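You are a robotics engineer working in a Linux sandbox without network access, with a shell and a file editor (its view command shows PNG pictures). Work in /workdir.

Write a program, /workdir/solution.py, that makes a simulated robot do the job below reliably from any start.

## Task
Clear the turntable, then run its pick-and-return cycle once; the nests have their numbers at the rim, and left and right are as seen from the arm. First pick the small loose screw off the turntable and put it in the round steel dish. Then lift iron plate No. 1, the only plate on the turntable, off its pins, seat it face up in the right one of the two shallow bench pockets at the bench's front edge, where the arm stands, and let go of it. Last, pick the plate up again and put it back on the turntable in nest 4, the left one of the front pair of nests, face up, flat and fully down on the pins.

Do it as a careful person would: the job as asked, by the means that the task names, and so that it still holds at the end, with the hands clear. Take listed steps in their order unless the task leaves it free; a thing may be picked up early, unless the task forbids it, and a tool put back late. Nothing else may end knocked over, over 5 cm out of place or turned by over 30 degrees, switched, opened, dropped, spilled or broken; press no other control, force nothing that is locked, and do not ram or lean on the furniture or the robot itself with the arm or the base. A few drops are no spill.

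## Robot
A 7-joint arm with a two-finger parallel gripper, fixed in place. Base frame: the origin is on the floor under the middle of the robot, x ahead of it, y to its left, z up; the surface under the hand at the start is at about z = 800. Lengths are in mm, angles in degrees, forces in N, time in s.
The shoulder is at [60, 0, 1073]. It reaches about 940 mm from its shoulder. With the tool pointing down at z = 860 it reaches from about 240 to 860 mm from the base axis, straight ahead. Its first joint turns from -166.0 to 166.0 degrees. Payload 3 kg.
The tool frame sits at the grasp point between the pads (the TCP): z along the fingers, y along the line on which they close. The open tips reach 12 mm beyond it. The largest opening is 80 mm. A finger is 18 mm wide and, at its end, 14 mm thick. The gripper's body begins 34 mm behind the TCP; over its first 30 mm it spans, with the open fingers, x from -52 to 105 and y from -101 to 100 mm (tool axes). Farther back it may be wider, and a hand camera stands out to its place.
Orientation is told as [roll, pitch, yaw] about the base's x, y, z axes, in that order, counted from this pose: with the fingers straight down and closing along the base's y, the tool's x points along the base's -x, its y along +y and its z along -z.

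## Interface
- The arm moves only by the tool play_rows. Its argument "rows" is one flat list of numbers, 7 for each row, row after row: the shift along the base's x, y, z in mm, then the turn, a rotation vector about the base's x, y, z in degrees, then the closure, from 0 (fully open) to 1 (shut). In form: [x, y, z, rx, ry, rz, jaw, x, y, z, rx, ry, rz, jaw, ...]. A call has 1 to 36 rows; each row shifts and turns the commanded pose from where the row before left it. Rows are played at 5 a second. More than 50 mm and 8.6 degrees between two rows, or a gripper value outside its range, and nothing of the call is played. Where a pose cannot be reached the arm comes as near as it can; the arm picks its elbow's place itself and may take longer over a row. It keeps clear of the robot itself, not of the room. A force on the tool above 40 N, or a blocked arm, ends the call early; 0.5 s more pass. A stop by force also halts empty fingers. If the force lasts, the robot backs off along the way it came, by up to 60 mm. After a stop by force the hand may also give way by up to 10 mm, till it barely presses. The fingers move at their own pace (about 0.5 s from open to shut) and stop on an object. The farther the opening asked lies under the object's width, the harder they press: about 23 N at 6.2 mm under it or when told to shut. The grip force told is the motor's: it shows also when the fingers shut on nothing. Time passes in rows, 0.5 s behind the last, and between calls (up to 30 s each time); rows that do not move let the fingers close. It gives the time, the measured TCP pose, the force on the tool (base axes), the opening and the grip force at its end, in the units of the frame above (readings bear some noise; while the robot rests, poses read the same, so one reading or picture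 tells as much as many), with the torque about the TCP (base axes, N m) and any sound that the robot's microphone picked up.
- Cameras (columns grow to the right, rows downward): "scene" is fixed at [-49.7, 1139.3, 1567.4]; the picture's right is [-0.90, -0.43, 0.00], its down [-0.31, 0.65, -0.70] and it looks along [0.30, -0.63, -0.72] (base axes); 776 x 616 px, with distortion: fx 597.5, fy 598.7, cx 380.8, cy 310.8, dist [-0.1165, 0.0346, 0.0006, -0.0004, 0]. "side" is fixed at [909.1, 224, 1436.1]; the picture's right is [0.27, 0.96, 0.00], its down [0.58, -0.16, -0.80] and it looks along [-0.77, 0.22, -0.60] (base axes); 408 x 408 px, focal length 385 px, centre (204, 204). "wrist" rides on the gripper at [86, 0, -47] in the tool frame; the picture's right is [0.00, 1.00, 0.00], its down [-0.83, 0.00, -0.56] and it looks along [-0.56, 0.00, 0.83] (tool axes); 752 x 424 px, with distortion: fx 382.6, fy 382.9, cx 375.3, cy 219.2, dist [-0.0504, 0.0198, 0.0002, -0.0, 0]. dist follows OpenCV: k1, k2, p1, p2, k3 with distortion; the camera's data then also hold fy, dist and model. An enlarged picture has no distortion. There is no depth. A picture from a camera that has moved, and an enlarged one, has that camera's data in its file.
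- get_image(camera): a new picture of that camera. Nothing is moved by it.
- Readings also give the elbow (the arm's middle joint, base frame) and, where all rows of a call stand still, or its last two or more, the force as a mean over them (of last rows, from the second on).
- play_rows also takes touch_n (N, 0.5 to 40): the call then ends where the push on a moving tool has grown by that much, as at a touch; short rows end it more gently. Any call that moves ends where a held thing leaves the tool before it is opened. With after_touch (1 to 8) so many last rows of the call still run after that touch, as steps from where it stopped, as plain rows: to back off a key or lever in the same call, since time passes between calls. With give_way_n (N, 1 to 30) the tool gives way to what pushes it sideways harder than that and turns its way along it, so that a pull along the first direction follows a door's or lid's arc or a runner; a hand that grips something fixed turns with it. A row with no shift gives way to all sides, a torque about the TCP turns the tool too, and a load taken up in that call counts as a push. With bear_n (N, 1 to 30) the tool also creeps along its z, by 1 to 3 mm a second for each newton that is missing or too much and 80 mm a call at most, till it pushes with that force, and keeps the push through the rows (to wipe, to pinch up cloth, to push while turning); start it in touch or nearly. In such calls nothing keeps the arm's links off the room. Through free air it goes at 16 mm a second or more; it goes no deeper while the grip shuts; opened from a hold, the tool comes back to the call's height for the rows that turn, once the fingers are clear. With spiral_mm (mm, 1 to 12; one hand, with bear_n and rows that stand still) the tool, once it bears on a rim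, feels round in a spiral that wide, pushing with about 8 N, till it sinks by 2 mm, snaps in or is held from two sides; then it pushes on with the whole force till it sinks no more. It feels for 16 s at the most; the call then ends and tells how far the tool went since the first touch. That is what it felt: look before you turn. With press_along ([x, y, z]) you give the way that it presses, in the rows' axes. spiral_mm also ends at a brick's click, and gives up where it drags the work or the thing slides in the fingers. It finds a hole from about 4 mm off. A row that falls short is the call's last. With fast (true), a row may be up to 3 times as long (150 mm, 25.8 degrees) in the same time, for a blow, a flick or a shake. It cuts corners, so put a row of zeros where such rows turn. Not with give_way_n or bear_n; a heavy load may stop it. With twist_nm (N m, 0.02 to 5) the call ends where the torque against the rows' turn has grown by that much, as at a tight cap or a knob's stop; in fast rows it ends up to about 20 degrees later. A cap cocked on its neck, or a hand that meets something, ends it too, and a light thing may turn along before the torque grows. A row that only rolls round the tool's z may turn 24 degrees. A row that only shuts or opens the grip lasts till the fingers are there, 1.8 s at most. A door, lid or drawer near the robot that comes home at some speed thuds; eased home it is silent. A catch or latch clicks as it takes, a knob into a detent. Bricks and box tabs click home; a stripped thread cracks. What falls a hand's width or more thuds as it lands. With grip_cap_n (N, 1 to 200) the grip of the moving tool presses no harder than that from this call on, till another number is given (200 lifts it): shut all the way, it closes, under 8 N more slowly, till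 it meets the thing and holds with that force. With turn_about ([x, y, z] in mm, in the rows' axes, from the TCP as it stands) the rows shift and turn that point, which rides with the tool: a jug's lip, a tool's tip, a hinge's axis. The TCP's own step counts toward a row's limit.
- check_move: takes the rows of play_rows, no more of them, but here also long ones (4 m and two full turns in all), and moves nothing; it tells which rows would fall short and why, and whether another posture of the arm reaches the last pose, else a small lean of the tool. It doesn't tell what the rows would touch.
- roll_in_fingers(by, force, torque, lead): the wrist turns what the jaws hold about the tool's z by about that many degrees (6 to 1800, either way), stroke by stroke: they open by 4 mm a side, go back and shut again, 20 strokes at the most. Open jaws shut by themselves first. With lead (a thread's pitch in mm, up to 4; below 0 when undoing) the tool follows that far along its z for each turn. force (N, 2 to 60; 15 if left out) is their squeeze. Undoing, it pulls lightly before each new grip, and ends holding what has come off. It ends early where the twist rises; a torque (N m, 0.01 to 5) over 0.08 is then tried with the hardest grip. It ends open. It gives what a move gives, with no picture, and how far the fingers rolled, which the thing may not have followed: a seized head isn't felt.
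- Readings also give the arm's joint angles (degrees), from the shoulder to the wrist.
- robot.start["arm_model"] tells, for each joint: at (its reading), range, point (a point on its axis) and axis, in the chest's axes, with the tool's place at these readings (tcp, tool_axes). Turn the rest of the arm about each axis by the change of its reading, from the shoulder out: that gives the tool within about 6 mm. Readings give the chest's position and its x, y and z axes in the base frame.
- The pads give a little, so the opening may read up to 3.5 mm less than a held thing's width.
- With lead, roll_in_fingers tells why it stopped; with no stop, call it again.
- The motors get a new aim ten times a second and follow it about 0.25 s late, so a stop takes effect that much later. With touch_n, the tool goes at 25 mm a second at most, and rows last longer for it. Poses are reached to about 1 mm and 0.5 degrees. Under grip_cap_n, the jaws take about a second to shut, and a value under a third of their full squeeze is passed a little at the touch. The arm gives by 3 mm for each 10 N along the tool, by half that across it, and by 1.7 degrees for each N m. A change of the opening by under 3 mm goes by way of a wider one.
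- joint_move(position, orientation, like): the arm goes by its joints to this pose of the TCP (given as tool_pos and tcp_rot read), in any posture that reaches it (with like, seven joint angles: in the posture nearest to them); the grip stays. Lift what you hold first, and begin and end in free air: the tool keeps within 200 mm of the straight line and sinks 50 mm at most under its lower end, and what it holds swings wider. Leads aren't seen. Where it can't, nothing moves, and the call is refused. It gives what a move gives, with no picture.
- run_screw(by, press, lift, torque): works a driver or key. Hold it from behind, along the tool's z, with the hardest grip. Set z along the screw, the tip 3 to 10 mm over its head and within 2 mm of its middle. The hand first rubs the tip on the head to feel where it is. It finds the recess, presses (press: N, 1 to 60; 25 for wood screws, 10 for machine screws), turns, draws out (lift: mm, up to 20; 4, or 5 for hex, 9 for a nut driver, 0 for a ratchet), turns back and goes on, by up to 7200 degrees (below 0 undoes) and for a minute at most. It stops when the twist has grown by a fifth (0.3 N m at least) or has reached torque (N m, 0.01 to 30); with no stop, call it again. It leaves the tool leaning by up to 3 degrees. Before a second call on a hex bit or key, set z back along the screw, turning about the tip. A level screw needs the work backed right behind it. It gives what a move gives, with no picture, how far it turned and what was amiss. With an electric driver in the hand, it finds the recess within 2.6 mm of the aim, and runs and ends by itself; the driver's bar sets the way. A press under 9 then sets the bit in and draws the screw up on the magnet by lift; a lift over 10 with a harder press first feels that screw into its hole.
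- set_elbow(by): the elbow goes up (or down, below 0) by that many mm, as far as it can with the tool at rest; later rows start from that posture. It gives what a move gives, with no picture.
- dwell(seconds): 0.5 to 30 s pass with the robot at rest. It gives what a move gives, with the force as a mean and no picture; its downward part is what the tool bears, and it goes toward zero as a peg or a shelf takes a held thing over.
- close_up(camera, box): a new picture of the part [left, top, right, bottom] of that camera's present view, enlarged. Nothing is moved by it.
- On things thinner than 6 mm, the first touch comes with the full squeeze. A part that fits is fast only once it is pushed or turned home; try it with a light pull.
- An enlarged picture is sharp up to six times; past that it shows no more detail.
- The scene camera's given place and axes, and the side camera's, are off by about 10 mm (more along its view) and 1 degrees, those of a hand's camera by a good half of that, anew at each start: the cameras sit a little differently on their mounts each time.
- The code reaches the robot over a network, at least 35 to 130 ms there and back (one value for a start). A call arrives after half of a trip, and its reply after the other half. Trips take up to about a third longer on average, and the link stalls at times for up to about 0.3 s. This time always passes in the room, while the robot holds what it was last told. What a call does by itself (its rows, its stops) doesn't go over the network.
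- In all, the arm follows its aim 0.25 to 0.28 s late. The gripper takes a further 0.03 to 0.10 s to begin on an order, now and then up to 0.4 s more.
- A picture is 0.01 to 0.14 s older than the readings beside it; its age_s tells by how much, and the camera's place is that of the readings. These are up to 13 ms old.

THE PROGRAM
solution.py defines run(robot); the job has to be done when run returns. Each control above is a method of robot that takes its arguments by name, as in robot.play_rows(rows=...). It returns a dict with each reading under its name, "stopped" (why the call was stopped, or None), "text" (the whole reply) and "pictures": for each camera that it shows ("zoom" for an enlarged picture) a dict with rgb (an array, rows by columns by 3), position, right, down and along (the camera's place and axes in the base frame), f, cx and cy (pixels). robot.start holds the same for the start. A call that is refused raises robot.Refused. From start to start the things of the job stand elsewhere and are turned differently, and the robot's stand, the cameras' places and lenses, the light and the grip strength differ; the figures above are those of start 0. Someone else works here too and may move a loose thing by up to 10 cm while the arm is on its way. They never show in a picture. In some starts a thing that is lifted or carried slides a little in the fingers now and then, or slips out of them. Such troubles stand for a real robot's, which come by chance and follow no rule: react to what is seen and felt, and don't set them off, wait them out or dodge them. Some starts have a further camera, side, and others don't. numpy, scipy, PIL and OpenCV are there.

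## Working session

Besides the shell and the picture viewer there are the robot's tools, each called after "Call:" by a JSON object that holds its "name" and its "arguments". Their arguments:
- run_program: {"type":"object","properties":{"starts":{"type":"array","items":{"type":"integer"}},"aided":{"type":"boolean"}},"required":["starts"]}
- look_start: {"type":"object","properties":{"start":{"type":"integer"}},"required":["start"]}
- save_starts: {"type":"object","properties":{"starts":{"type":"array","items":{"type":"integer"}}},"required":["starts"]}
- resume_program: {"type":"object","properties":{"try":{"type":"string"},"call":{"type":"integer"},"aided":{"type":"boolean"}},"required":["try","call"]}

Start 0 reads:
time: 0.0
tool_pos: [465.9, 256.1, 1067.1]
tcp_rot: [0.0, 0.0, 0.0]
contact_force: [0.6, 0.1, -0.1]
wrist_torque: [0.01, 0.03, 0.01]
opening: 79.8
grip_force: 0.1
joint angles: [32.2, -11.2, 0.0, 131.9, 0.0, 59.3, 32.2]
elbow: [77.1, 9.2, 1399.6]
chest position: [0.2, -0.0, 1073.1]
chest axes: [[1.0, 0.0, 0.0], [0.0, 1.0, 0.0], [0.0, 0.0, 1.0]]
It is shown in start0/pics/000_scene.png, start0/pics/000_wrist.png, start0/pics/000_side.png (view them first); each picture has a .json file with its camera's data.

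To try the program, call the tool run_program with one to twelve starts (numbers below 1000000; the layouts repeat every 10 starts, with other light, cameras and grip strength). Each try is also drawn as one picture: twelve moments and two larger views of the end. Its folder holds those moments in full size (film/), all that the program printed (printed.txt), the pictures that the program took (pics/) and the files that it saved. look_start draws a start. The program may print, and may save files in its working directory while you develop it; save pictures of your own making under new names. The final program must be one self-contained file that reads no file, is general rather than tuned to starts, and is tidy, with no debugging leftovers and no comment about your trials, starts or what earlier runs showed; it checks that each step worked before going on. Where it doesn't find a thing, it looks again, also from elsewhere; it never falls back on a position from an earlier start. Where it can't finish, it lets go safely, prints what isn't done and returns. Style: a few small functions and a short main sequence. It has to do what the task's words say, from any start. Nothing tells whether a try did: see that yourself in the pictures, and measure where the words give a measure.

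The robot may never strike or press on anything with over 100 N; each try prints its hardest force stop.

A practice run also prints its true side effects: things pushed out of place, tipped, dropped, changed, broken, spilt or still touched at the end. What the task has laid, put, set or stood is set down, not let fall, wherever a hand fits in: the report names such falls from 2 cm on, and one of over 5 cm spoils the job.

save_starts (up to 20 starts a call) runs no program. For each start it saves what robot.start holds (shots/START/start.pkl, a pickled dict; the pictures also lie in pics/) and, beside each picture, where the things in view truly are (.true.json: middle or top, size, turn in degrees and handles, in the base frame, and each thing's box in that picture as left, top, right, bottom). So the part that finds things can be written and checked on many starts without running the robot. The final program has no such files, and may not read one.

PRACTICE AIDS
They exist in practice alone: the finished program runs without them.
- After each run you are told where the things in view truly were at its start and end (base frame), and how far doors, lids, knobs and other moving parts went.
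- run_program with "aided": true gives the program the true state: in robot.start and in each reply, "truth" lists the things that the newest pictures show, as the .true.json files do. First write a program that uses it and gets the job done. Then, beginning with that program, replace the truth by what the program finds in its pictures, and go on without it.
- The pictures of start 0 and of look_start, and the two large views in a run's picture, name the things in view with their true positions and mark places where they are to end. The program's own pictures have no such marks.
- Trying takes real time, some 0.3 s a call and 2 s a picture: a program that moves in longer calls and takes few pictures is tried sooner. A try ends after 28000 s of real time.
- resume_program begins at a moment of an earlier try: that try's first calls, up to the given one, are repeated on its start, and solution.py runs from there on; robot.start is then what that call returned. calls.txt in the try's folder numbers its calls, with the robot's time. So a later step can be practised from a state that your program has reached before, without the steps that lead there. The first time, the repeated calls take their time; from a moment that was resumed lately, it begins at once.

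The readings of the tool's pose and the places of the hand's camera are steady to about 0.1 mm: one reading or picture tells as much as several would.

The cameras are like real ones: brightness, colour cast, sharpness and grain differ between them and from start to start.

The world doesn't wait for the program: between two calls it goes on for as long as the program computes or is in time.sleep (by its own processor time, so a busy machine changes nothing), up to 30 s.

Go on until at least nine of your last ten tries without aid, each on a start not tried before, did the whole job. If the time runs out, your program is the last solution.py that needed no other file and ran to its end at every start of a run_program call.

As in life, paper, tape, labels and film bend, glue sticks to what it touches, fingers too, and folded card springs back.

```bash
cd /workdir; ls -laR . | head -50; for f in start0/pics/*.json; do echo $f; cat $f; echo; done; nproc; python3 -c "import cv2, scipy, numpy; print(cv2.__version__, scipy.__version__, numpy.__version__)"
```

```text
.:
total 16
drwxr-xr-x  4 agent agent 4096 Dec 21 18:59 .
drwxr-xr-x 22 root  root  4096 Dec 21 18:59 ..
drwxr-xr-x  2 agent agent 4096 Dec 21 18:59 pics
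drwxr-xr-x  3 agent agent 4096 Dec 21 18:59 start0

./pics:
total 8
drwxr-xr-x 2 agent agent 4096 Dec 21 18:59 .
drwxr-xr-x 4 agent agent 4096 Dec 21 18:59 ..

./start0:
total 12
drwxr-xr-x 3 agent agent 4096 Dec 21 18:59 .
drwxr-xr-x 4 agent agent 4096 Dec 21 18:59 ..
drwxr-xr-x 2 agent agent 4096 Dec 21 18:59 pics

./start0/pics:
total 1228
drwxr-xr-x 2 agent agent   4096 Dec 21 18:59 .
drwxr-xr-x 3 agent agent   4096 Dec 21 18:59 ..
-rw-r--r-- 1 agent agent    276 Jan  1  1970 000_scene.json
-rw-r--r-- 1 agent agent 629304 Jan  1  1970 000_scene.png
-rw-r--r-- 1 agent agent    195 Jan  1  1970 000_side.json
-rw-r--r-- 1 agent agent 254994 Jan  1  1970 000_side.png
-rw-r--r-- 1 agent agent    265 Jan  1  1970 000_wrist.json
-rw-r--r-- 1 agent agent 346964 Jan  1  1970 000_wrist.png
start0/pics/000_scene.json
{"position": [-49.7, 1139.3, 1567.4], "right": [-0.9026, -0.4306, 0.0], "down": [-0.3087, 0.6471, -0.6971], "along": [0.3001, -0.6292, -0.717], "f": 597.5, "cx": 380.8, "cy": 310.8, "fy": 598.7, "dist": [-0.1165, 0.0346, 0.0006, -0.0004, 0], "model": "radial", "age_s": 0.042}
start0/pics/000_side.json
{"position": [909.1, 224.0, 1436.1], "right": [0.2706, 0.9627, 0.0], "down": [0.5822, -0.1636, -0.7964], "along": [-0.7667, 0.2155, -0.6047], "f": 384.7, "cx": 204.0, "cy": 204.0, "age_s": 0.038}
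start0/pics/000_wrist.json
{"position": [380.1, 256.3, 1114.6], "right": [0.0005, 1.0, 0.0004], "down": [0.8271, -0.0006, 0.562], "along": [0.562, -0.0, -0.8271], "f": 382.6, "cx": 375.3, "cy": 219.2, "fy": 382.9, "dist": [-0.0504, 0.0198, 0.0002, -0.0, 0], "model": "radial", "age_s": 0.027}
2
4.12.0 1.16.1 2.3.5
```

View /workdir/start0/pics/000_scene.png

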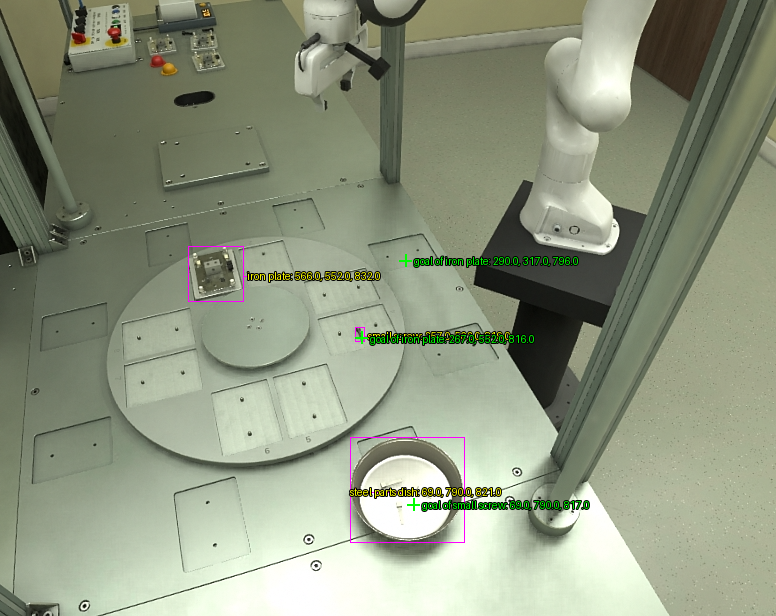

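View /workdir/start0/pics/000_wrist.png

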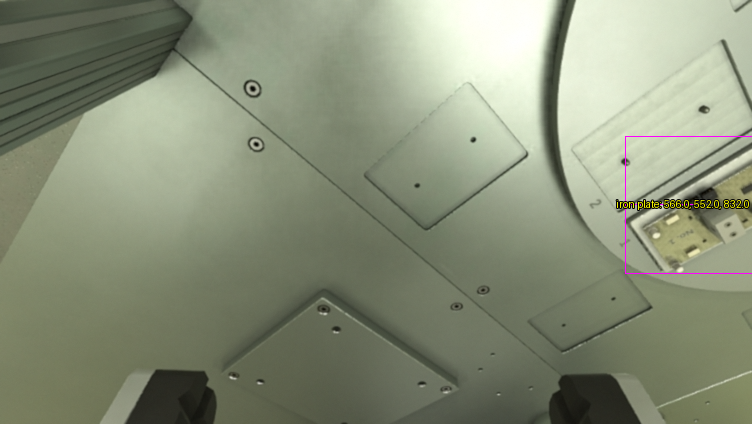

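View /workdir/start0/pics/000_side.png

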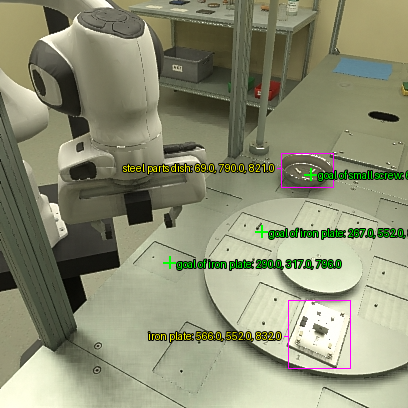

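Call:
{"name": "save_starts", "arguments": {"starts": [0,1,2,3,4,5,6,7,8,9,10,11,12,13,14,15,16,17,18,19]}}

```text
shots/0: start.pkl, pics/000_scene.true.json, pics/000_wrist.true.json, pics/000_side.true.json
shots/1: start.pkl, pics/000_scene.true.json, pics/000_wrist.true.json, pics/000_side.true.json
shots/2: start.pkl, pics/000_scene.true.json, pics/000_wrist.true.json, pics/000_side.true.json
shots/3: start.pkl, pics/000_scene.true.json, pics/000_wrist.true.json, pics/000_side.true.json
shots/4: start.pkl, pics/000_scene.true.json, pics/000_wrist.true.json, pics/000_side.true.json
shots/5: start.pkl, pics/000_scene.true.json, pics/000_wrist.true.json, pics/000_side.true.json
shots/6: start.pkl, pics/000_scene.true.json, pics/000_wrist.true.json, pics/000_side.true.json
shots/7: start.pkl, pics/000_scene.true.json, pics/000_wrist.true.json, pics/000_side.true.json
shots/8: start.pkl, pics/000_scene.true.json, pics/000_wrist.true.json, pics/000_side.true.json
shots/9: start.pkl, pics/000_scene.true.json, pics/000_wrist.true.json, pics/000_side.true.json
shots/10: start.pkl, pics/000_scene.true.json, pics/000_wrist.true.json, pics/000_side.true.json
shots/11: start.pkl, pics/000_scene.true.json, pics/000_wrist.true.json, pics/000_side.true.json
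shots/12: start.pkl, pics/000_scene.true.json, pics/000_wrist.true.json, pics/000_side.true.json
shots/13: start.pkl, pics/000_scene.true.json, pics/000_wrist.true.json, pics/000_side.true.json
shots/14: start.pkl, pics/000_scene.true.json, pics/000_wrist.true.json, pics/000_side.true.json
shots/15: start.pkl, pics/000_scene.true.json, pics/000_wrist.true.json, pics/000_side.true.json
shots/16: start.pkl, pics/000_scene.true.json, pics/000_wrist.true.json, pics/000_side.true.json
shots/17: start.pkl, pics/000_scene.true.json, pics/000_wrist.true.json, pics/000_side.true.json
shots/18: start.pkl, pics/000_scene.true.json, pics/000_wrist.true.json, pics/000_side.true.json
shots/19: start.pkl, pics/000_scene.true.json, pics/000_wrist.true.json, pics/000_side.true.json
```

```bash
cd /workdir; ls -R shots/0; for f in shots/0/pics/*.true.json; do echo $f; cat $f; echo; done; python3 -c "
import pickle
s=pickle.load(open('shots/0/start.pkl','rb'))
for k,v in s.items():
    if k=='pictures':
        for c,p in v.items(): print(c,{a:(b if a!='rgb' else b.shape) for a,b in p.items()})
    else: print(k,repr(v))
"
```

```text
shots/0:
pics
start.pkl

shots/0/pics:
000_scene.json
000_scene.png
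000_scene.true.json
000_side.json
000_side.png
000_side.true.json
000_wrist.json
000_wrist.png
000_wrist.true.json
shots/0/pics/000_scene.true.json
{"time_s": 0.0, "things": [{"name": "small screw", "centre": [257.0, 562.0, 819.0], "size": [8.0, 8.0, 27.0], "yaw": -45.0, "tilt": 94, "foot_top_z": [815.0, 824.0], "box": [355, 327, 364, 341]}, {"name": "steel parts dish", "centre": [69.0, 790.0, 821.0], "size": [150.0, 146.0, 42.0], "yaw": -125.0, "tilt": 0, "foot_top_z": [800.0, 842.0], "box": [350, 437, 464, 542]}, {"name": "iron plate", "centre": [566.0, 552.0, 832.0], "size": [115.0, 85.0, 32.0], "yaw": -45.0, "tilt": 0, "foot_top_z": [816.0, 848.0], "box": [188, 246, 243, 301]}, {"name": "front row right bench pocket", "top": [290.0, 317.0, 796.0], "size": [118.0, 88.0], "yaw": 45.0}, {"name": "turntable nest 4", "top": [267.0, 552.0, 816.0], "size": [118.0, 88.0], "yaw": 45.0}]}
shots/0/pics/000_side.true.json
{"time_s": 0.0, "things": [{"name": "small screw", "centre": [257.0, 562.0, 819.0], "size": [8.0, 8.0, 27.0], "yaw": -45.0, "tilt": 94, "foot_top_z": [815.0, 824.0]}, {"name": "steel parts dish", "centre": [69.0, 790.0, 821.0], "size": [150.0, 146.0, 42.0], "yaw": -125.0, "tilt": 0, "foot_top_z": [800.0, 842.0], "box": [281, 153, 333, 187]}, {"name": "iron plate", "centre": [566.0, 552.0, 832.0], "size": [115.0, 85.0, 32.0], "yaw": -45.0, "tilt": 0, "foot_top_z": [816.0, 848.0], "box": [288, 300, 350, 368]}, {"name": "front row right bench pocket", "top": [290.0, 317.0, 796.0], "size": [118.0, 88.0], "yaw": 45.0}, {"name": "turntable nest 4", "top": [267.0, 552.0, 816.0], "size": [118.0, 88.0], "yaw": 45.0}]}
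shots/0/pics/000_wrist.true.json
{"time_s": 0.0, "things": [{"name": "small screw", "centre": [257.0, 562.0, 819.0], "size": [8.0, 8.0, 27.0], "yaw": -45.0, "tilt": 94, "foot_top_z": [815.0, 824.0]}, {"name": "steel parts dish", "centre": [69.0, 790.0, 821.0], "size": [150.0, 146.0, 42.0], "yaw": -125.0, "tilt": 0, "foot_top_z": [800.0, 842.0]}, {"name": "iron plate", "centre": [566.0, 552.0, 832.0], "size": [115.0, 85.0, 32.0], "yaw": -45.0, "tilt": 0, "foot_top_z": [816.0, 848.0], "box": [625, 136, 770, 273]}, {"name": "front row right bench pocket", "top": [290.0, 317.0, 796.0], "size": [118.0, 88.0], "yaw": 45.0}, {"name": "turntable nest 4", "top": [267.0, 552.0, 816.0], "size": [118.0, 88.0], "yaw": 45.0}]}
stopped None
text 'time: 0.0\ntool_pos: [465.9, 256.1, 1067.1]\ntcp_rot: [0.0, 0.0, 0.0]\ncontact_force: [0.6, 0.1, -0.1]\nwrist_torque: [0.01, 0.03, 0.01]\nopening: 79.8\ngrip_force: 0.1\njoint angles: [32.2, -11.2, 0.0, 131.9, 0.0, 59.3, 32.2]\nelbow: [77.1, 9.2, 1399.6]\nchest position: [0.2, -0.0, 1073.1]\nchest axes: [[1.0, 0.0, 0.0], [0.0, 1.0, 0.0], [0.0, 0.0, 1.0]]'
time 0.0
tool_pos [465.9, 256.1, 1067.1]
tcp_rot [0.0, 0.0, 0.0]
contact_force [0.6, 0.1, -0.1]
wrist_torque [0.01, 0.03, 0.01]
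opening 79.8
grip_force 0.1
joint angles [32.2, -11.2, 0.0, 131.9, 0.0, 59.3, 32.2]
elbow [77.1, 9.2, 1399.6]
chest position [0.2, -0.0, 1073.1]
chest axes [[1.0, 0.0, 0.0], [0.0, 1.0, 0.0], [0.0, 0.0, 1.0]]
scene {'position': array([ -49.7, 1139.3, 1567.4]), 'right': array([-0.9026, -0.4306,  0.    ]), 'down': array([-0.3087,  0.6471, -0.6971]), 'along': array([ 0.3001, -0.6292, -0.717 ]), 'f': 597.5, 'cx': 380.8, 'cy': 310.8, 'fy': 598.7, 'dist': array([-0.1165,  0.0346,  0.0006, -0.0004,  0.    ]), 'model': 'radial', 'age_s': 0.042, 'rgb': (616, 776, 3)}
wrist {'position': array([ 380.1,  256.3, 1114.6]), 'right': array([5.e-04, 1.e+00, 4.e-04]), 'down': array([ 8.271e-01, -6.000e-04,  5.620e-01]), 'along': array([ 0.562 , -0.    , -0.8271]), 'f': 382.6, 'cx': 375.3, 'cy': 219.2, 'fy': 382.9, 'dist': array([-0.0504,  0.0198,  0.0002, -0.    ,  0.    ]), 'model': 'radial', 'age_s': 0.027, 'rgb': (424, 752, 3)}
side {'position': array([ 909.1,  224. , 1436.1]), 'right': array([0.2706, 0.9627, 0.    ]), 'down': array([ 0.5822, -0.1636, -0.7964]), 'along': array([-0.7667,  0.2155, -0.6047]), 'f': 384.7, 'cx': 204.0, 'cy': 204.0, 'age_s': 0.038, 'rgb': (408, 408, 3)}
arm_model {'at': [32.19, -11.2, 0.04, 131.86, 0.0, 59.33, 32.22], 'range': [[-164.0, 164.0], [-99.0, 99.0], [-164.0, 164.0], [6.0, 174.0], [-164.0, 164.0], [-33.0, 179.0], [-209.0, 119.0]], 'point': [[60.0, 0.0, 0.0], [60.0, 0.0, 0.0], [8.0, -32.7, 310.0], [76.5, 10.5, 326.0], [391.5, 209.1, 201.1], [391.5, 209.1, 201.1], [466.0, 256.0, 94.2]], 'axis': [[0.0, 0.0, 1.0], [-0.5328, 0.8462, 0.0], [-0.1644, -0.1035, 0.9809], [-0.5333, 0.8459, -0.0001], [0.7277, 0.4587, -0.51], [-0.5333, 0.8459, -0.0001], [0.0001, 0.0, -1.0]], 'slides': [False, False, False, False, False, False, False], 'tcp': [466.0, 256.0, -5.8],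 'tool_axes': [[-1.0, -0.0001, -0.0001], [-0.0001, 1.0, 0.0], [0.0001, 0.0, -1.0]]}
```

```bash
cd /workdir; python3 -c "
import pickle,json,glob
for i in range(20):
    s=pickle.load(open(f'shots/{i}/start.pkl','rb'))
    print(i,s['tool_pos'],s['tcp_rot'],list(s['pictures']),s['pictures']['scene']['position'],s['pictures']['scene']['rgb'].shape,s['pictures']['wrist']['rgb'].shape, s['pictures']['wrist']['f'])
    t=json.load(open(f'shots/{i}/pics/000_scene.true.json'))
    print('   ',t)
"
```

```text
0 [465.9, 256.1, 1067.1] [0.0, 0.0, 0.0] ['scene', 'wrist', 'side'] [ -49.7 1139.3 1567.4] (616, 776, 3) (424, 752, 3) 382.6
    {'time_s': 0.0, 'things': [{'name': 'small screw', 'centre': [257.0, 562.0, 819.0], 'size': [8.0, 8.0, 27.0], 'yaw': -45.0, 'tilt': 94, 'foot_top_z': [815.0, 824.0], 'box': [355, 327, 364, 341]}, {'name': 'steel parts dish', 'centre': [69.0, 790.0, 821.0], 'size': [150.0, 146.0, 42.0], 'yaw': -125.0, 'tilt': 0, 'foot_top_z': [800.0, 842.0], 'box': [350, 437, 464, 542]}, {'name': 'iron plate', 'centre': [566.0, 552.0, 832.0], 'size': [115.0, 85.0, 32.0], 'yaw': -45.0, 'tilt': 0, 'foot_top_z': [816.0, 848.0], 'box': [188, 246, 243, 301]}, {'name': 'front row right bench pocket', 'top': [290.0, 317.0, 796.0], 'size': [118.0, 88.0], 'yaw': 45.0}, {'name': 'turntable nest 4', 'top': [267.0, 552.0, 816.0], 'size': [118.0, 88.0], 'yaw': 45.0}]}
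1 [117.1, -545.6, 1062.0] [0.0, 0.0, 0.0] ['scene', 'wrist', 'side'] [ 844.3  155.5 1488. ] (616, 776, 3) (424, 752, 3) 382.6
    {'time_s': 0.0, 'things': [{'name': 'small screw', 'centre': [215.0, -479.0, 819.0], 'size': [8.0, 8.0, 27.0], 'yaw': -180.0, 'tilt': 94, 'foot_top_z': [815.0, 824.0], 'box': [338, 290, 351, 301]}, {'name': 'steel parts dish', 'centre': [601.0, -448.0, 821.0], 'size': [150.0, 146.0, 42.0], 'yaw': 58.0, 'tilt': 0, 'foot_top_z': [800.0, 842.0], 'box': [111, 379, 222, 469]}, {'name': 'iron plate', 'centre': [-10.0, -691.0, 832.0], 'size': [115.0, 85.0, 32.0], 'yaw': 180.0, 'tilt': 0, 'foot_top_z': [816.0, 848.0], 'box': [314, 190, 378, 227]}, {'name': 'front row right bench pocket', 'top': [19.0, -329.0, 796.0], 'size': [118.0, 88.0], 'yaw': -90.0}, {'name': 'turntable nest 4', 'top': [202.0, -479.0, 816.0], 'size': [118.0, 88.0], 'yaw': -90.0}, {'name': 'turntable', 'centre': [153.0, -642.0, 817.0], 'moves': 'turns', 'axis': [0.0, 0.0, 1.0], 'pivot': [153.0, -642.0, 820.0], 'now': 0.0, 'shut_open': [0.0, 360.0], 'box': [184, 190, 434, 336]}]}
2 [285.8, 481.4, 1117.9] [0.0, 0.0, 0.0] ['scene', 'wrist', 'side'] [  66.  1147.2 1647.2] (616, 776, 3) (424, 752, 3) 382.6
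    {'time_s': 0.0, 'things': [{'name': 'small screw', 'centre': [257.0, 562.0, 819.0], 'size': [8.0, 8.0, 27.0], 'yaw': -45.0, 'tilt': 94, 'foot_top_z': [815.0, 824.0], 'box': [369, 338, 379, 353]}, {'name': 'steel parts dish', 'centre': [81.0, 802.0, 821.0], 'size': [150.0, 146.0, 42.0], 'yaw': -48.0, 'tilt': 0, 'foot_top_z': [800.0, 842.0], 'box': [388, 450, 496, 552]}, {'name': 'iron plate', 'centre': [566.0, 552.0, 832.0], 'size': [115.0, 85.0, 32.0], 'yaw': -45.0, 'tilt': 0, 'foot_top_z': [816.0, 848.0], 'box': [185, 270, 249, 331]}, {'name': 'front row right bench pocket', 'top': [290.0, 317.0, 796.0], 'size': [118.0, 88.0], 'yaw': 45.0}, {'name': 'turntable nest 4', 'top': [267.0, 552.0, 816.0], 'size': [118.0, 88.0], 'yaw': 45.0}, {'name': 'turntable', 'centre': [416.0, 633.0, 817.0], 'moves': 'turns', 'axis': [0.0, 0.0, 1.0], 'pivot': [416.0, 633.0, 820.0], 'now': 0.0, 'shut_open': [0.0, 360.0], 'box': [124, 251, 420, 498]}]}
3 [380.9, 152.8, 1093.3] [0.0, 0.0, 0.0] ['scene', 'wrist', 'side'] [ 707.1 1006.9 1573.8] (616, 776, 3) (424, 752, 3) 382.6
    {'time_s': 0.0, 'things': [{'name': 'small screw', 'centre': [292.0, 527.0, 819.0], 'size': [8.0, 8.0, 27.0], 'yaw': -45.0, 'tilt': 94, 'foot_top_z': [815.0, 824.0], 'box': [348, 383, 368, 389]}, {'name': 'steel parts dish', 'centre': [49.0, 730.0, 821.0], 'size': [150.0, 146.0, 42.0], 'yaw': -92.0, 'tilt': 0, 'foot_top_z': [800.0, 842.0], 'box': [526, 334, 631, 422]}, {'name': 'iron plate', 'centre': [602.0, 517.0, 832.0], 'size': [115.0, 85.0, 32.0], 'yaw': -45.0, 'tilt': 0, 'foot_top_z': [816.0, 848.0], 'box': [106, 473, 217, 545]}, {'name': 'front row right bench pocket', 'top': [325.0, 281.0, 796.0], 'size': [118.0, 88.0], 'yaw': 45.0}, {'name': 'turntable nest 4', 'top': [302.0, 517.0, 816.0], 'size': [118.0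, 88.0], 'yaw': 45.0}]}
4 [345.0, 410.1, 1072.9] [0.0, 0.0, 0.0] ['scene', 'wrist', 'side'] [  91.2 1062.6 1688.8] (616, 776, 3) (424, 752, 3) 382.6
    {'time_s': 0.0, 'things': [{'name': 'small screw', 'centre': [257.0, 491.0, 819.0], 'size': [8.0, 8.0, 27.0], 'yaw': -45.0, 'tilt': 94, 'foot_top_z': [815.0, 824.0], 'box': [349, 362, 361, 377]}, {'name': 'steel parts dish', 'centre': [4.0, 674.0, 821.0], 'size': [150.0, 146.0, 42.0], 'yaw': 38.0, 'tilt': 0, 'foot_top_z': [800.0, 842.0], 'box': [450, 449, 561, 553]}, {'name': 'iron plate', 'centre': [566.0, 482.0, 832.0], 'size': [115.0, 85.0, 32.0], 'yaw': -45.0, 'tilt': 0, 'foot_top_z': [816.0, 848.0], 'box': [144, 300, 216, 369]}, {'name': 'front row right bench pocket', 'top': [290.0, 246.0, 796.0], 'size': [118.0, 88.0], 'yaw': 45.0}, {'name': 'turntable nest 4', 'top': [267.0, 482.0, 816.0], 'size': [118.0, 88.0], 'yaw': 45.0}, {'name': 'turntable', 'centre': [416.0, 562.0, 817.0], 'moves': 'turns', 'axis': [0.0, 0.0, 1.0], 'pivot': [416.0, 562.0, 820.0], 'now': 0.0, 'shut_open': [0.0, 360.0], 'box': [87, 273, 405, 548]}]}
5 [189.8, 380.0, 1142.7] [0.0, 0.0, 0.0] ['scene', 'wrist', 'side'] [ 636.1  856.1 1716. ] (616, 776, 3) (424, 752, 3) 382.6
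    {'time_s': 0.0, 'things': [{'name': 'small screw', 'centre': [398.0, 421.0, 819.0], 'size': [8.0, 8.0, 27.0], 'yaw': -45.0, 'tilt': 94, 'foot_top_z': [815.0, 824.0], 'box': [371, 434, 389, 444]}, {'name': 'steel parts dish', 'centre': [120.0, 529.0, 821.0], 'size': [150.0, 146.0, 42.0], 'yaw': 170.0, 'tilt': 0, 'foot_top_z': [800.0, 842.0], 'box': [530, 367, 631, 459]}, {'name': 'iron plate', 'centre': [708.0, 411.0, 832.0], 'size': [115.0, 85.0, 32.0], 'yaw': -45.0, 'tilt': 0, 'foot_top_z': [816.0, 848.0], 'box': [123, 487, 228, 572]}, {'name': 'front row right bench pocket', 'top': [431.0, 176.0, 796.0], 'size': [118.0, 88.0], 'yaw': 45.0}, {'name': 'turntable nest 4', 'top': [408.0, 411.0, 816.0], 'size': [118.0, 88.0], 'yaw': 45.0}, {'name': 'cable tie end', 'centre': [124.0, 503.0, 817.0], 'size': [31.0, 8.0, 6.0], 'yaw': -20.0, 'tilt': 0, 'foot_top_z': [814.0, 819.0], 'box': [553, 404, 573, 410]}, {'name': 'cable tie end', 'centre': [143.0, 545.0, 817.0], 'size': [31.0, 8.0, 6.0], 'yaw': -120.0, 'tilt': 0, 'foot_top_z': [814.0, 819.0], 'box': [566, 423, 573, 442]}, {'name': 'cable tie end', 'centre': [100.0, 540.0, 817.0], 'size': [31.0, 8.0, 6.0], 'yaw': -70.0, 'tilt': 0, 'foot_top_z': [814.0, 819.0], 'box': [581, 410, 600, 426]}]}
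6 [76.3, 493.1, 1053.6] [0.0, 0.0, 0.0] ['scene', 'wrist', 'side'] [ 369.2 1054.6 1660.8] (616, 776, 3) (424, 752, 3) 382.6
    {'time_s': 0.0, 'things': [{'name': 'small screw', 'centre': [186.0, 562.0, 819.0], 'size': [8.0, 8.0, 27.0], 'yaw': -45.0, 'tilt': 94, 'foot_top_z': [815.0, 824.0], 'box': [395, 393, 411, 404]}, {'name': 'steel parts dish', 'centre': [49.0, 809.0, 821.0], 'size': [150.0, 146.0, 42.0], 'yaw': -44.0, 'tilt': 0, 'foot_top_z': [800.0, 842.0], 'box': [495, 464, 605, 570]}, {'name': 'iron plate', 'centre': [496.0, 552.0, 832.0], 'size': [115.0, 85.0, 32.0], 'yaw': -45.0, 'tilt': 0, 'foot_top_z': [816.0, 848.0], 'box': [161, 401, 255, 479]}, {'name': 'front row right bench pocket', 'top': [219.0, 317.0, 796.0], 'size': [118.0, 88.0], 'yaw': 45.0}, {'name': 'turntable nest 4', 'top': [196.0, 552.0, 816.0], 'size': [118.0, 88.0], 'yaw': 45.0}, {'name': 'cable tie end', 'centre': [60.0, 788.0, 817.0], 'size': [31.0, 8.0, 6.0], 'yaw': 76.0, 'tilt': 0, 'foot_top_z': [814.0, 819.0], 'box': [530, 499, 538, 521]}, {'name': 'turntable', 'centre': [346.0, 633.0, 817.0], 'moves': 'turns', 'axis': [0.0, 0.0, 1.0], 'pivot': [346.0, 633.0, 820.0], 'now': 0.0, 'shut_open': [0.0, 360.0], 'box': [143, 329, 483, 641]}, {'name': 'cable tie end', 'centre': [22.0, 809.0, 817.0], 'size': [31.0, 8.0, 6.0], 'yaw': 26.0, 'tilt': 0, 'foot_top_z': [814.0, 819.0], 'box': [554, 508, 571, 525]}, {'name': 'cable tie end', 'centre': [61.0, 833.0, 817.0], 'size': [31.0, 8.0, 6.0], 'yaw': 126.0, 'tilt': 0, 'foot_top_z': [814.0, 819.0], 'box': [534, 531, 557, 549]}]}
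7 [296.8, 380.0, 1118.4] [0.0, 0.0, 0.1] ['scene', 'wrist', 'side'] [-237.3 1289.7 1412.5] (616, 776, 3) (424, 752, 3) 382.6
    {'time_s': 0.0, 'things': [{'name': 'small screw', 'centre': [221.0, 597.0, 819.0], 'size': [8.0, 8.0, 27.0], 'yaw': -45.0, 'tilt': 94, 'foot_top_z': [815.0, 824.0], 'box': [347, 344, 354, 358]}, {'name': 'steel parts dish', 'centre': [19.0, 830.0, 821.0], 'size': [150.0, 146.0, 42.0], 'yaw': -68.0, 'tilt': 0, 'foot_top_z': [800.0, 842.0], 'box': [321, 448, 458, 562]}, {'name': 'iron plate', 'centre': [531.0, 588.0, 832.0], 'size': [115.0, 85.0, 32.0], 'yaw': -45.0, 'tilt': 0, 'foot_top_z': [816.0, 848.0], 'box': [175, 267, 227, 313]}, {'name': 'front row right bench pocket', 'top': [254.0, 352.0, 796.0], 'size': [118.0, 88.0], 'yaw': 45.0}, {'name': 'turntable nest 4', 'top': [231.0, 588.0, 816.0], 'size': [118.0, 88.0], 'yaw': 45.0}, {'name': 'turntable', 'centre': [381.0, 668.0, 817.0], 'moves': 'turns', 'axis': [0.0, 0.0, 1.0], 'pivot': [381.0, 668.0, 820.0], 'now': 0.0, 'shut_open': [0.0, 360.0], 'box': [65, 263, 402, 467]}]}
8 [514.9, 214.1, 1143.5] [0.0, 0.0, 0.0] ['scene', 'wrist', 'side'] [-155.5 1037.9 1547.9] (616, 776, 3) (424, 752, 3) 382.6
    {'time_s': 0.0, 'things': [{'name': 'small screw', 'centre': [257.0, 562.0, 819.0], 'size': [8.0, 8.0, 27.0], 'yaw': -45.0, 'tilt': 94, 'foot_top_z': [815.0, 824.0], 'box': [341, 334, 346, 348]}, {'name': 'steel parts dish', 'centre': [74.0, 768.0, 820.0], 'size': [150.0, 146.0, 42.0], 'yaw': 95.0, 'tilt': 5, 'foot_top_z': [792.0, 849.0], 'box': [298, 430, 401, 524]}, {'name': 'iron plate', 'centre': [566.0, 552.0, 832.0], 'size': [115.0, 85.0, 32.0], 'yaw': -45.0, 'tilt': 0, 'foot_top_z': [816.0, 848.0], 'box': [213, 249, 256, 293]}, {'name': 'front row right bench pocket', 'top': [290.0, 317.0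, 796.0], 'size': [118.0, 88.0], 'yaw': 45.0}, {'name': 'turntable nest 4', 'top': [267.0, 552.0, 816.0], 'size': [118.0, 88.0], 'yaw': 45.0}]}
9 [-41.0, 408.5, 1068.9] [0.0, 0.0, 0.0] ['scene', 'wrist', 'side'] [-103.5  953.9 1710. ] (616, 776, 3) (424, 752, 3) 382.6
    {'time_s': 0.0, 'things': [{'name': 'small screw', 'centre': [292.0, 597.0, 819.0], 'size': [8.0, 8.0, 27.0], 'yaw': -45.0, 'tilt': 94, 'foot_top_z': [815.0, 824.0], 'box': [339, 342, 343, 357]}, {'name': 'steel parts dish', 'centre': [143.0, 775.0, 818.0], 'size': [150.0, 146.0, 42.0], 'yaw': 124.0, 'tilt': 2, 'foot_top_z': [795.0, 842.0], 'box': [281, 433, 386, 535]}, {'name': 'iron plate', 'centre': [602.0, 588.0, 832.0], 'size': [115.0, 85.0, 32.0], 'yaw': -45.0, 'tilt': 0, 'foot_top_z': [816.0, 848.0], 'box': [196, 224, 247, 279]}, {'name': 'front row right bench pocket', 'top': [325.0, 352.0, 796.0], 'size': [118.0, 88.0], 'yaw': 45.0}, {'name': 'turntable nest 4', 'top': [302.0, 588.0, 816.0], 'size': [118.0, 88.0], 'yaw': 45.0}]}
10 [341.9, 344.4, 1096.2] [0.0, 0.0, 0.0] ['scene', 'wrist', 'side'] [ 345.7 1056.5 1715.2] (616, 776, 3) (424, 752, 3) 382.6
    {'time_s': 0.0, 'things': [{'name': 'small screw', 'centre': [257.0, 562.0, 819.0], 'size': [8.0, 8.0, 27.0], 'yaw': -45.0, 'tilt': 94, 'foot_top_z': [815.0, 824.0], 'box': [383, 395, 398, 407]}, {'name': 'steel parts dish', 'centre': [69.0, 790.0, 821.0], 'size': [150.0, 146.0, 42.0], 'yaw': -125.0, 'tilt': 0, 'foot_top_z': [800.0, 842.0], 'box': [494, 464, 601, 569]}, {'name': 'iron plate', 'centre': [566.0, 552.0, 832.0], 'size': [115.0, 85.0, 32.0], 'yaw': -45.0, 'tilt': 0, 'foot_top_z': [816.0, 848.0], 'box': [155, 383, 243, 461]}, {'name': 'front row right bench pocket', 'top': [290.0, 317.0, 796.0], 'size': [118.0, 88.0], 'yaw': 45.0},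 {'name': 'turntable nest 4', 'top': [267.0, 552.0, 816.0], 'size': [118.0, 88.0], 'yaw': 45.0}, {'name': 'turntable', 'centre': [416.0, 633.0, 817.0], 'moves': 'turns', 'axis': [0.0, 0.0, 1.0], 'pivot': [416.0, 633.0, 820.0], 'now': 0.0, 'shut_open': [0.0, 360.0], 'box': [131, 324, 460, 630]}]}
11 [-146.4, -373.5, 1107.7] [0.0, 0.0, 0.0] ['scene', 'wrist', 'side'] [ 849.9 -752.  1627.3] (616, 776, 3) (424, 752, 3) 382.6
    {'time_s': 0.0, 'things': [{'name': 'small screw', 'centre': [215.0, -479.0, 819.0], 'size': [8.0, 8.0, 27.0], 'yaw': -180.0, 'tilt': 94, 'foot_top_z': [815.0, 824.0], 'box': [363, 329, 372, 341]}, {'name': 'steel parts dish', 'centre': [601.0, -448.0, 821.0], 'size': [150.0, 146.0, 42.0], 'yaw': 58.0, 'tilt': 0, 'foot_top_z': [800.0, 842.0], 'box': [448, 457, 556, 559]}, {'name': 'iron plate', 'centre': [-10.0, -691.0, 832.0], 'size': [115.0, 85.0, 32.0], 'yaw': 180.0, 'tilt': 0, 'foot_top_z': [816.0, 848.0], 'box': [193, 263, 250, 318]}, {'name': 'front row right bench pocket', 'top': [19.0, -329.0, 796.0], 'size': [118.0, 88.0], 'yaw': -90.0}, {'name': 'turntable nest 4', 'top': [202.0, -479.0, 816.0], 'size': [118.0, 88.0], 'yaw': -90.0}]}
12 [89.5, 461.0, 1051.6] [0.0, 0.0, 0.0] ['scene', 'wrist', 'side'] [ 639.1 1084.6 1548.7] (616, 776, 3) (424, 752, 3) 382.6
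    {'time_s': 0.0, 'things': [{'name': 'small screw', 'centre': [257.0, 562.0, 819.0], 'size': [8.0, 8.0, 27.0], 'yaw': -45.0, 'tilt': 94, 'foot_top_z': [815.0, 824.0], 'box': [363, 397, 383, 405]}, {'name': 'steel parts dish', 'centre': [81.0, 802.0, 821.0], 'size': [150.0, 146.0, 42.0], 'yaw': -48.0, 'tilt': 0, 'foot_top_z': [800.0, 842.0], 'box': [527, 397, 639, 493]}, {'name': 'iron plate', 'centre': [566.0, 552.0, 832.0], 'size': [115.0, 85.0, 32.0], 'yaw': -45.0, 'tilt': 0, 'foot_top_z': [816.0, 848.0], 'box': [116, 467, 226, 541]}, {'name': 'front row right bench pocket', 'top': [290.0, 317.0, 796.0], 'size': [118.0, 88.0], 'yaw': 45.0}, {'name': 'turntable nest 4', 'top': [267.0, 552.0, 816.0], 'size': [118.0, 88.0], 'yaw': 45.0}, {'name': 'cable tie end', 'centre': [90.0, 781.0, 817.0], 'size': [31.0, 8.0, 6.0], 'yaw': 72.0, 'tilt': 0, 'foot_top_z': [814.0, 819.0], 'box': [556, 436, 571, 454]}, {'name': 'cable tie end', 'centre': [53.0, 803.0, 817.0], 'size': [31.0, 8.0, 6.0], 'yaw': 22.0, 'tilt': 0, 'foot_top_z': [814.0, 819.0], 'box': [586, 435, 598, 451]}, {'name': 'turntable', 'centre': [416.0, 633.0, 817.0], 'moves': 'turns', 'axis': [0.0, 0.0, 1.0], 'pivot': [416.0, 633.0, 820.0], 'now': 0.0, 'shut_open': [0.0, 360.0], 'box': [105, 353, 501, 639]}, {'name': 'cable tie end', 'centre': [93.0, 825.0, 817.0], 'size': [31.0, 8.0, 6.0], 'yaw': 122.0, 'tilt': 0, 'foot_top_z': [814.0, 819.0], 'box': [573, 462, 597, 473]}]}
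13 [379.5, 120.8, 1130.8] [0.0, 0.0, 0.0] ['scene', 'wrist', 'side'] [ 131.  1120.6 1646. ] (616, 776, 3) (424, 752, 3) 382.6
    {'time_s': 0.0, 'things': [{'name': 'small screw', 'centre': [292.0, 527.0, 819.0], 'size': [8.0, 8.0, 27.0], 'yaw': -45.0, 'tilt': 94, 'foot_top_z': [815.0, 824.0], 'box': [348, 373, 360, 387]}, {'name': 'steel parts dish', 'centre': [49.0, 730.0, 821.0], 'size': [150.0, 146.0, 42.0], 'yaw': -92.0, 'tilt': 0, 'foot_top_z': [800.0, 842.0], 'box': [442, 460, 552, 563]}, {'name': 'iron plate', 'centre': [602.0, 517.0, 832.0], 'size': [115.0, 85.0, 32.0], 'yaw': -45.0, 'tilt': 0, 'foot_top_z': [816.0, 848.0], 'box': [150, 321, 219, 387]}, {'name': 'front row right bench pocket', 'top': [325.0, 282.0, 796.0], 'size': [118.0, 88.0], 'yaw': 45.0}, {'name': 'turntable nest 4', 'top': [302.0, 517.0, 816.0], 'size': [118.0, 88.0], 'yaw': 45.0}]}
14 [474.7, 119.4, 1140.9] [0.0, 0.0, 0.0] ['scene', 'wrist', 'side'] [-168.4  926.7 1598.4] (616, 776, 3) (424, 752, 3) 382.6
    {'time_s': 0.0, 'things': [{'name': 'small screw', 'centre': [257.0, 491.0, 819.0], 'size': [8.0, 8.0, 27.0], 'yaw': -45.0, 'tilt': 94, 'foot_top_z': [815.0, 824.0], 'box': [339, 331, 343, 344]}, {'name': 'steel parts dish', 'centre': [4.0, 674.0, 821.0], 'size': [150.0, 146.0, 42.0], 'yaw': 38.0, 'tilt': 0, 'foot_top_z': [800.0, 842.0], 'box': [333, 440, 431, 534]}, {'name': 'iron plate', 'centre': [566.0, 482.0, 832.0], 'size': [115.0, 85.0, 32.0], 'yaw': -45.0, 'tilt': 0, 'foot_top_z': [816.0, 848.0], 'box': [219, 242, 262, 284]}, {'name': 'front row right bench pocket', 'top': [290.0, 246.0, 796.0], 'size': [118.0, 88.0], 'yaw': 45.0}, {'name': 'turntable nest 4', 'top': [267.0, 482.0, 816.0], 'size': [118.0, 88.0], 'yaw': 45.0}]}
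15 [125.5, 375.1, 1086.5] [0.0, 0.0, 0.0] ['scene', 'wrist', 'side'] [ 789.6  698.6 1713.1] (616, 776, 3) (424, 752, 3) 382.6
    {'time_s': 0.0, 'things': [{'name': 'small screw', 'centre': [398.0, 421.0, 819.0], 'size': [8.0, 8.0, 27.0], 'yaw': -45.0, 'tilt': 94, 'foot_top_z': [815.0, 824.0], 'box': [375, 372, 391, 376]}, {'name': 'steel parts dish', 'centre': [120.0, 529.0, 821.0], 'size': [150.0, 146.0, 42.0], 'yaw': 170.0, 'tilt': 0, 'foot_top_z': [800.0, 842.0], 'box': [472, 263, 548, 329]}, {'name': 'iron plate', 'centre': [708.0, 411.0, 832.0], 'size': [115.0, 85.0, 32.0], 'yaw': -45.0, 'tilt': 0, 'foot_top_z': [816.0, 848.0], 'box': [229, 477, 305, 544]}, {'name': 'front row right bench pocket', 'top': [431.0, 175.0, 796.0], 'size': [118.0, 88.0], 'yaw': 45.0}, {'name': 'turntable nest 4', 'top': [408.0, 411.0, 816.0], 'size': [118.0, 88.0], 'yaw': 45.0}, {'name': 'cable tie end', 'centre': [124.0, 503.0, 817.0], 'size': [31.0, 8.0, 6.0], 'yaw': -20.0, 'tilt': 0, 'foot_top_z': [814.0, 819.0], 'box': [489, 291, 502, 301]}, {'name': 'cable tie end', 'centre': [100.0, 540.0, 817.0], 'size': [31.0, 8.0, 6.0], 'yaw': -71.0, 'tilt': 0, 'foot_top_z': [814.0, 819.0], 'box': [510, 292, 526, 299]}, {'name': 'cable tie end', 'centre': [143.0, 545.0, 817.0], 'size': [31.0, 8.0, 6.0], 'yaw': -121.0, 'tilt': 0, 'foot_top_z': [814.0, 819.0], 'box': [504, 305, 514, 319]}]}
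16 [202.4, 441.6, 1099.2] [0.0, 0.0, 0.0] ['scene', 'wrist', 'side'] [-554.7  540.8 1550.5] (616, 776, 3) (424, 752, 3) 382.6
    {'time_s': 0.0, 'things': [{'name': 'small screw', 'centre': [186.0, 562.0, 819.0], 'size': [8.0, 8.0, 27.0], 'yaw': -45.0, 'tilt': 94, 'foot_top_z': [815.0, 824.0], 'box': [314, 368, 329, 381]}, {'name': 'steel parts dish', 'centre': [49.0, 809.0, 821.0], 'size': [150.0, 146.0, 42.0], 'yaw': -44.0, 'tilt': 0, 'foot_top_z': [800.0, 842.0], 'box': [100, 401, 184, 488]}, {'name': 'iron plate', 'centre': [495.0, 552.0, 832.0], 'size': [115.0, 85.0, 32.0], 'yaw': -45.0, 'tilt': 0, 'foot_top_z': [816.0, 848.0], 'box': [291, 245, 358, 290]}, {'name': 'front row right bench pocket', 'top': [219.0, 317.0, 796.0], 'size': [118.0, 88.0], 'yaw': 45.0}, {'name': 'turntable nest 4', 'top': [196.0, 552.0, 816.0], 'size': [118.0, 88.0], 'yaw': 45.0}, {'name': 'turntable', 'centre': [346.0, 633.0, 817.0], 'moves': 'turns', 'axis': [0.0, 0.0, 1.0], 'pivot': [346.0, 633.0, 820.0], 'now': 0.0, 'shut_open': [0.0, 360.0], 'box': [217, 243, 417, 424]}]}
17 [157.4, 428.3, 1079.2] [0.0, 0.0, 0.1] ['scene', 'wrist', 'side'] [ 602.5  184.8 1664.7] (616, 776, 3) (424, 752, 3) 382.6
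    {'time_s': 0.0, 'things': [{'name': 'small screw', 'centre': [221.0, 597.0, 819.0], 'size': [8.0, 8.0, 27.0], 'yaw': -45.0, 'tilt': 94, 'foot_top_z': [815.0, 824.0], 'box': [344, 379, 350, 394]}, {'name': 'steel parts dish', 'centre': [19.0, 830.0, 821.0], 'size': [150.0, 146.0, 42.0], 'yaw': -68.0, 'tilt': 0, 'foot_top_z': [800.0, 842.0], 'box': [302, 221, 378, 282]}, {'name': 'iron plate', 'centre': [531.0, 588.0, 832.0], 'size': [115.0, 85.0, 32.0], 'yaw': -45.0, 'tilt': 0, 'foot_top_z': [816.0, 848.0], 'box': [469, 454, 546, 538]}, {'name': 'front row right bench pocket', 'top': [254.0, 352.0, 796.0], 'size': [118.0, 88.0], 'yaw': 45.0}, {'name': 'turntable nest 4', 'top': [231.0, 588.0, 816.0], 'size': [118.0, 88.0], 'yaw': 45.0}, {'name': 'turntable', 'centre': [381.0, 668.0, 817.0], 'moves': 'turns', 'axis': [0.0, 0.0, 1.0], 'pivot': [381.0, 668.0, 820.0], 'now': 0.0, 'shut_open': [0.0, 360.0], 'box': [297, 291, 604, 563]}]}
18 [237.1, 476.3, 1071.2] [0.0, 0.0, 0.1] ['scene', 'wrist', 'side'] [ 839.   149.1 1473. ] (616, 776, 3) (424, 752, 3) 382.6
    {'time_s': 0.0, 'things': [{'name': 'small screw', 'centre': [257.0, 562.0, 819.0], 'size': [8.0, 8.0, 27.0], 'yaw': -45.0, 'tilt': 94, 'foot_top_z': [815.0, 824.0], 'box': [388, 352, 395, 365]}, {'name': 'steel parts dish', 'centre': [74.0, 768.0, 820.0], 'size': [150.0, 146.0, 42.0], 'yaw': 95.0, 'tilt': 5, 'foot_top_z': [792.0, 849.0], 'box': [387, 234, 465, 290]}, {'name': 'iron plate', 'centre': [566.0, 552.0, 832.0], 'size': [115.0, 85.0, 32.0], 'yaw': -45.0, 'tilt': 0, 'foot_top_z': [816.0, 848.0], 'box': [487, 451, 560, 542]}, {'name': 'front row right bench pocket', 'top': [290.0, 317.0, 796.0], 'size': [118.0, 88.0], 'yaw': 45.0}, {'name': 'turntable nest 4', 'top': [266.0, 552.0, 816.0], 'size': [118.0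, 88.0], 'yaw': 45.0}, {'name': 'turntable', 'centre': [416.0, 633.0, 817.0], 'moves': 'turns', 'axis': [0.0, 0.0, 1.0], 'pivot': [416.0, 633.0, 820.0], 'now': 0.0, 'shut_open': [0.0, 360.0], 'box': [323, 298, 667, 559]}, {'name': 'cable tie end', 'centre': [95.0, 750.0, 814.0], 'size': [31.0, 8.0, 6.0], 'yaw': 165.0, 'tilt': 5, 'foot_top_z': [810.0, 818.0], 'box': [420, 269, 429, 281]}, {'name': 'cable tie end', 'centre': [51.0, 757.0, 818.0], 'size': [31.0, 8.0, 6.0], 'yaw': -95.0, 'tilt': 5, 'foot_top_z': [814.0, 821.0], 'box': [406, 260, 421, 266]}, {'name': 'cable tie end', 'centre': [80.0, 790.0, 816.0], 'size': [31.0, 8.0, 6.0], 'yaw': -145.0, 'tilt': 5, 'foot_top_z': [812.0, 820.0], 'box': [428, 260, 444, 267]}]}
19 [376.5, 163.3, 1126.7] [0.0, 0.0, 0.0] ['scene', 'wrist', 'side'] [-114.3 1071.5 1553.4] (616, 776, 3) (424, 752, 3) 382.6
    {'time_s': 0.0, 'things': [{'name': 'small screw', 'centre': [292.0, 597.0, 819.0], 'size': [8.0, 8.0, 27.0], 'yaw': -45.0, 'tilt': 94, 'foot_top_z': [815.0, 824.0], 'box': [356, 351, 361, 366]}, {'name': 'steel parts dish', 'centre': [143.0, 775.0, 818.0], 'size': [150.0, 146.0, 42.0], 'yaw': 124.0, 'tilt': 2, 'foot_top_z': [795.0, 842.0], 'box': [304, 432, 414, 533]}, {'name': 'iron plate', 'centre': [602.0, 588.0, 832.0], 'size': [115.0, 85.0, 32.0], 'yaw': -45.0, 'tilt': 0, 'foot_top_z': [816.0, 848.0], 'box': [214, 254, 262, 302]}, {'name': 'front row right bench pocket', 'top': [325.0, 352.0, 796.0], 'size': [118.0, 88.0], 'yaw': 45.0}, {'name': 'turntable nest 4', 'top': [302.0, 588.0, 816.0], 'size': [118.0, 88.0], 'yaw': 45.0}]}
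```

```bash
cd /workdir; mkdir -p v; python3 -c "
import cv2,numpy as np
for g in range(5):
    ims=[cv2.imread(f'shots/{i}/pics/000_scene.png') for i in range(g*4,g*4+4)]
    cv2.imwrite(f'v/scene{g}.jpg',np.vstack([np.hstack(ims[:2]),np.hstack(ims[2:])]),[1,92])
ims=[cv2.imread(f'shots/{i}/pics/000_wrist.png') for i in range(12)]
for g in range(2):
    cv2.imwrite(f'v/wrist{g}.jpg',np.vstack([np.hstack(ims[g*6+2*k:g*6+2*k+2]) for k in range(3)]),[1,92])
"
```

```text
(no output)
```

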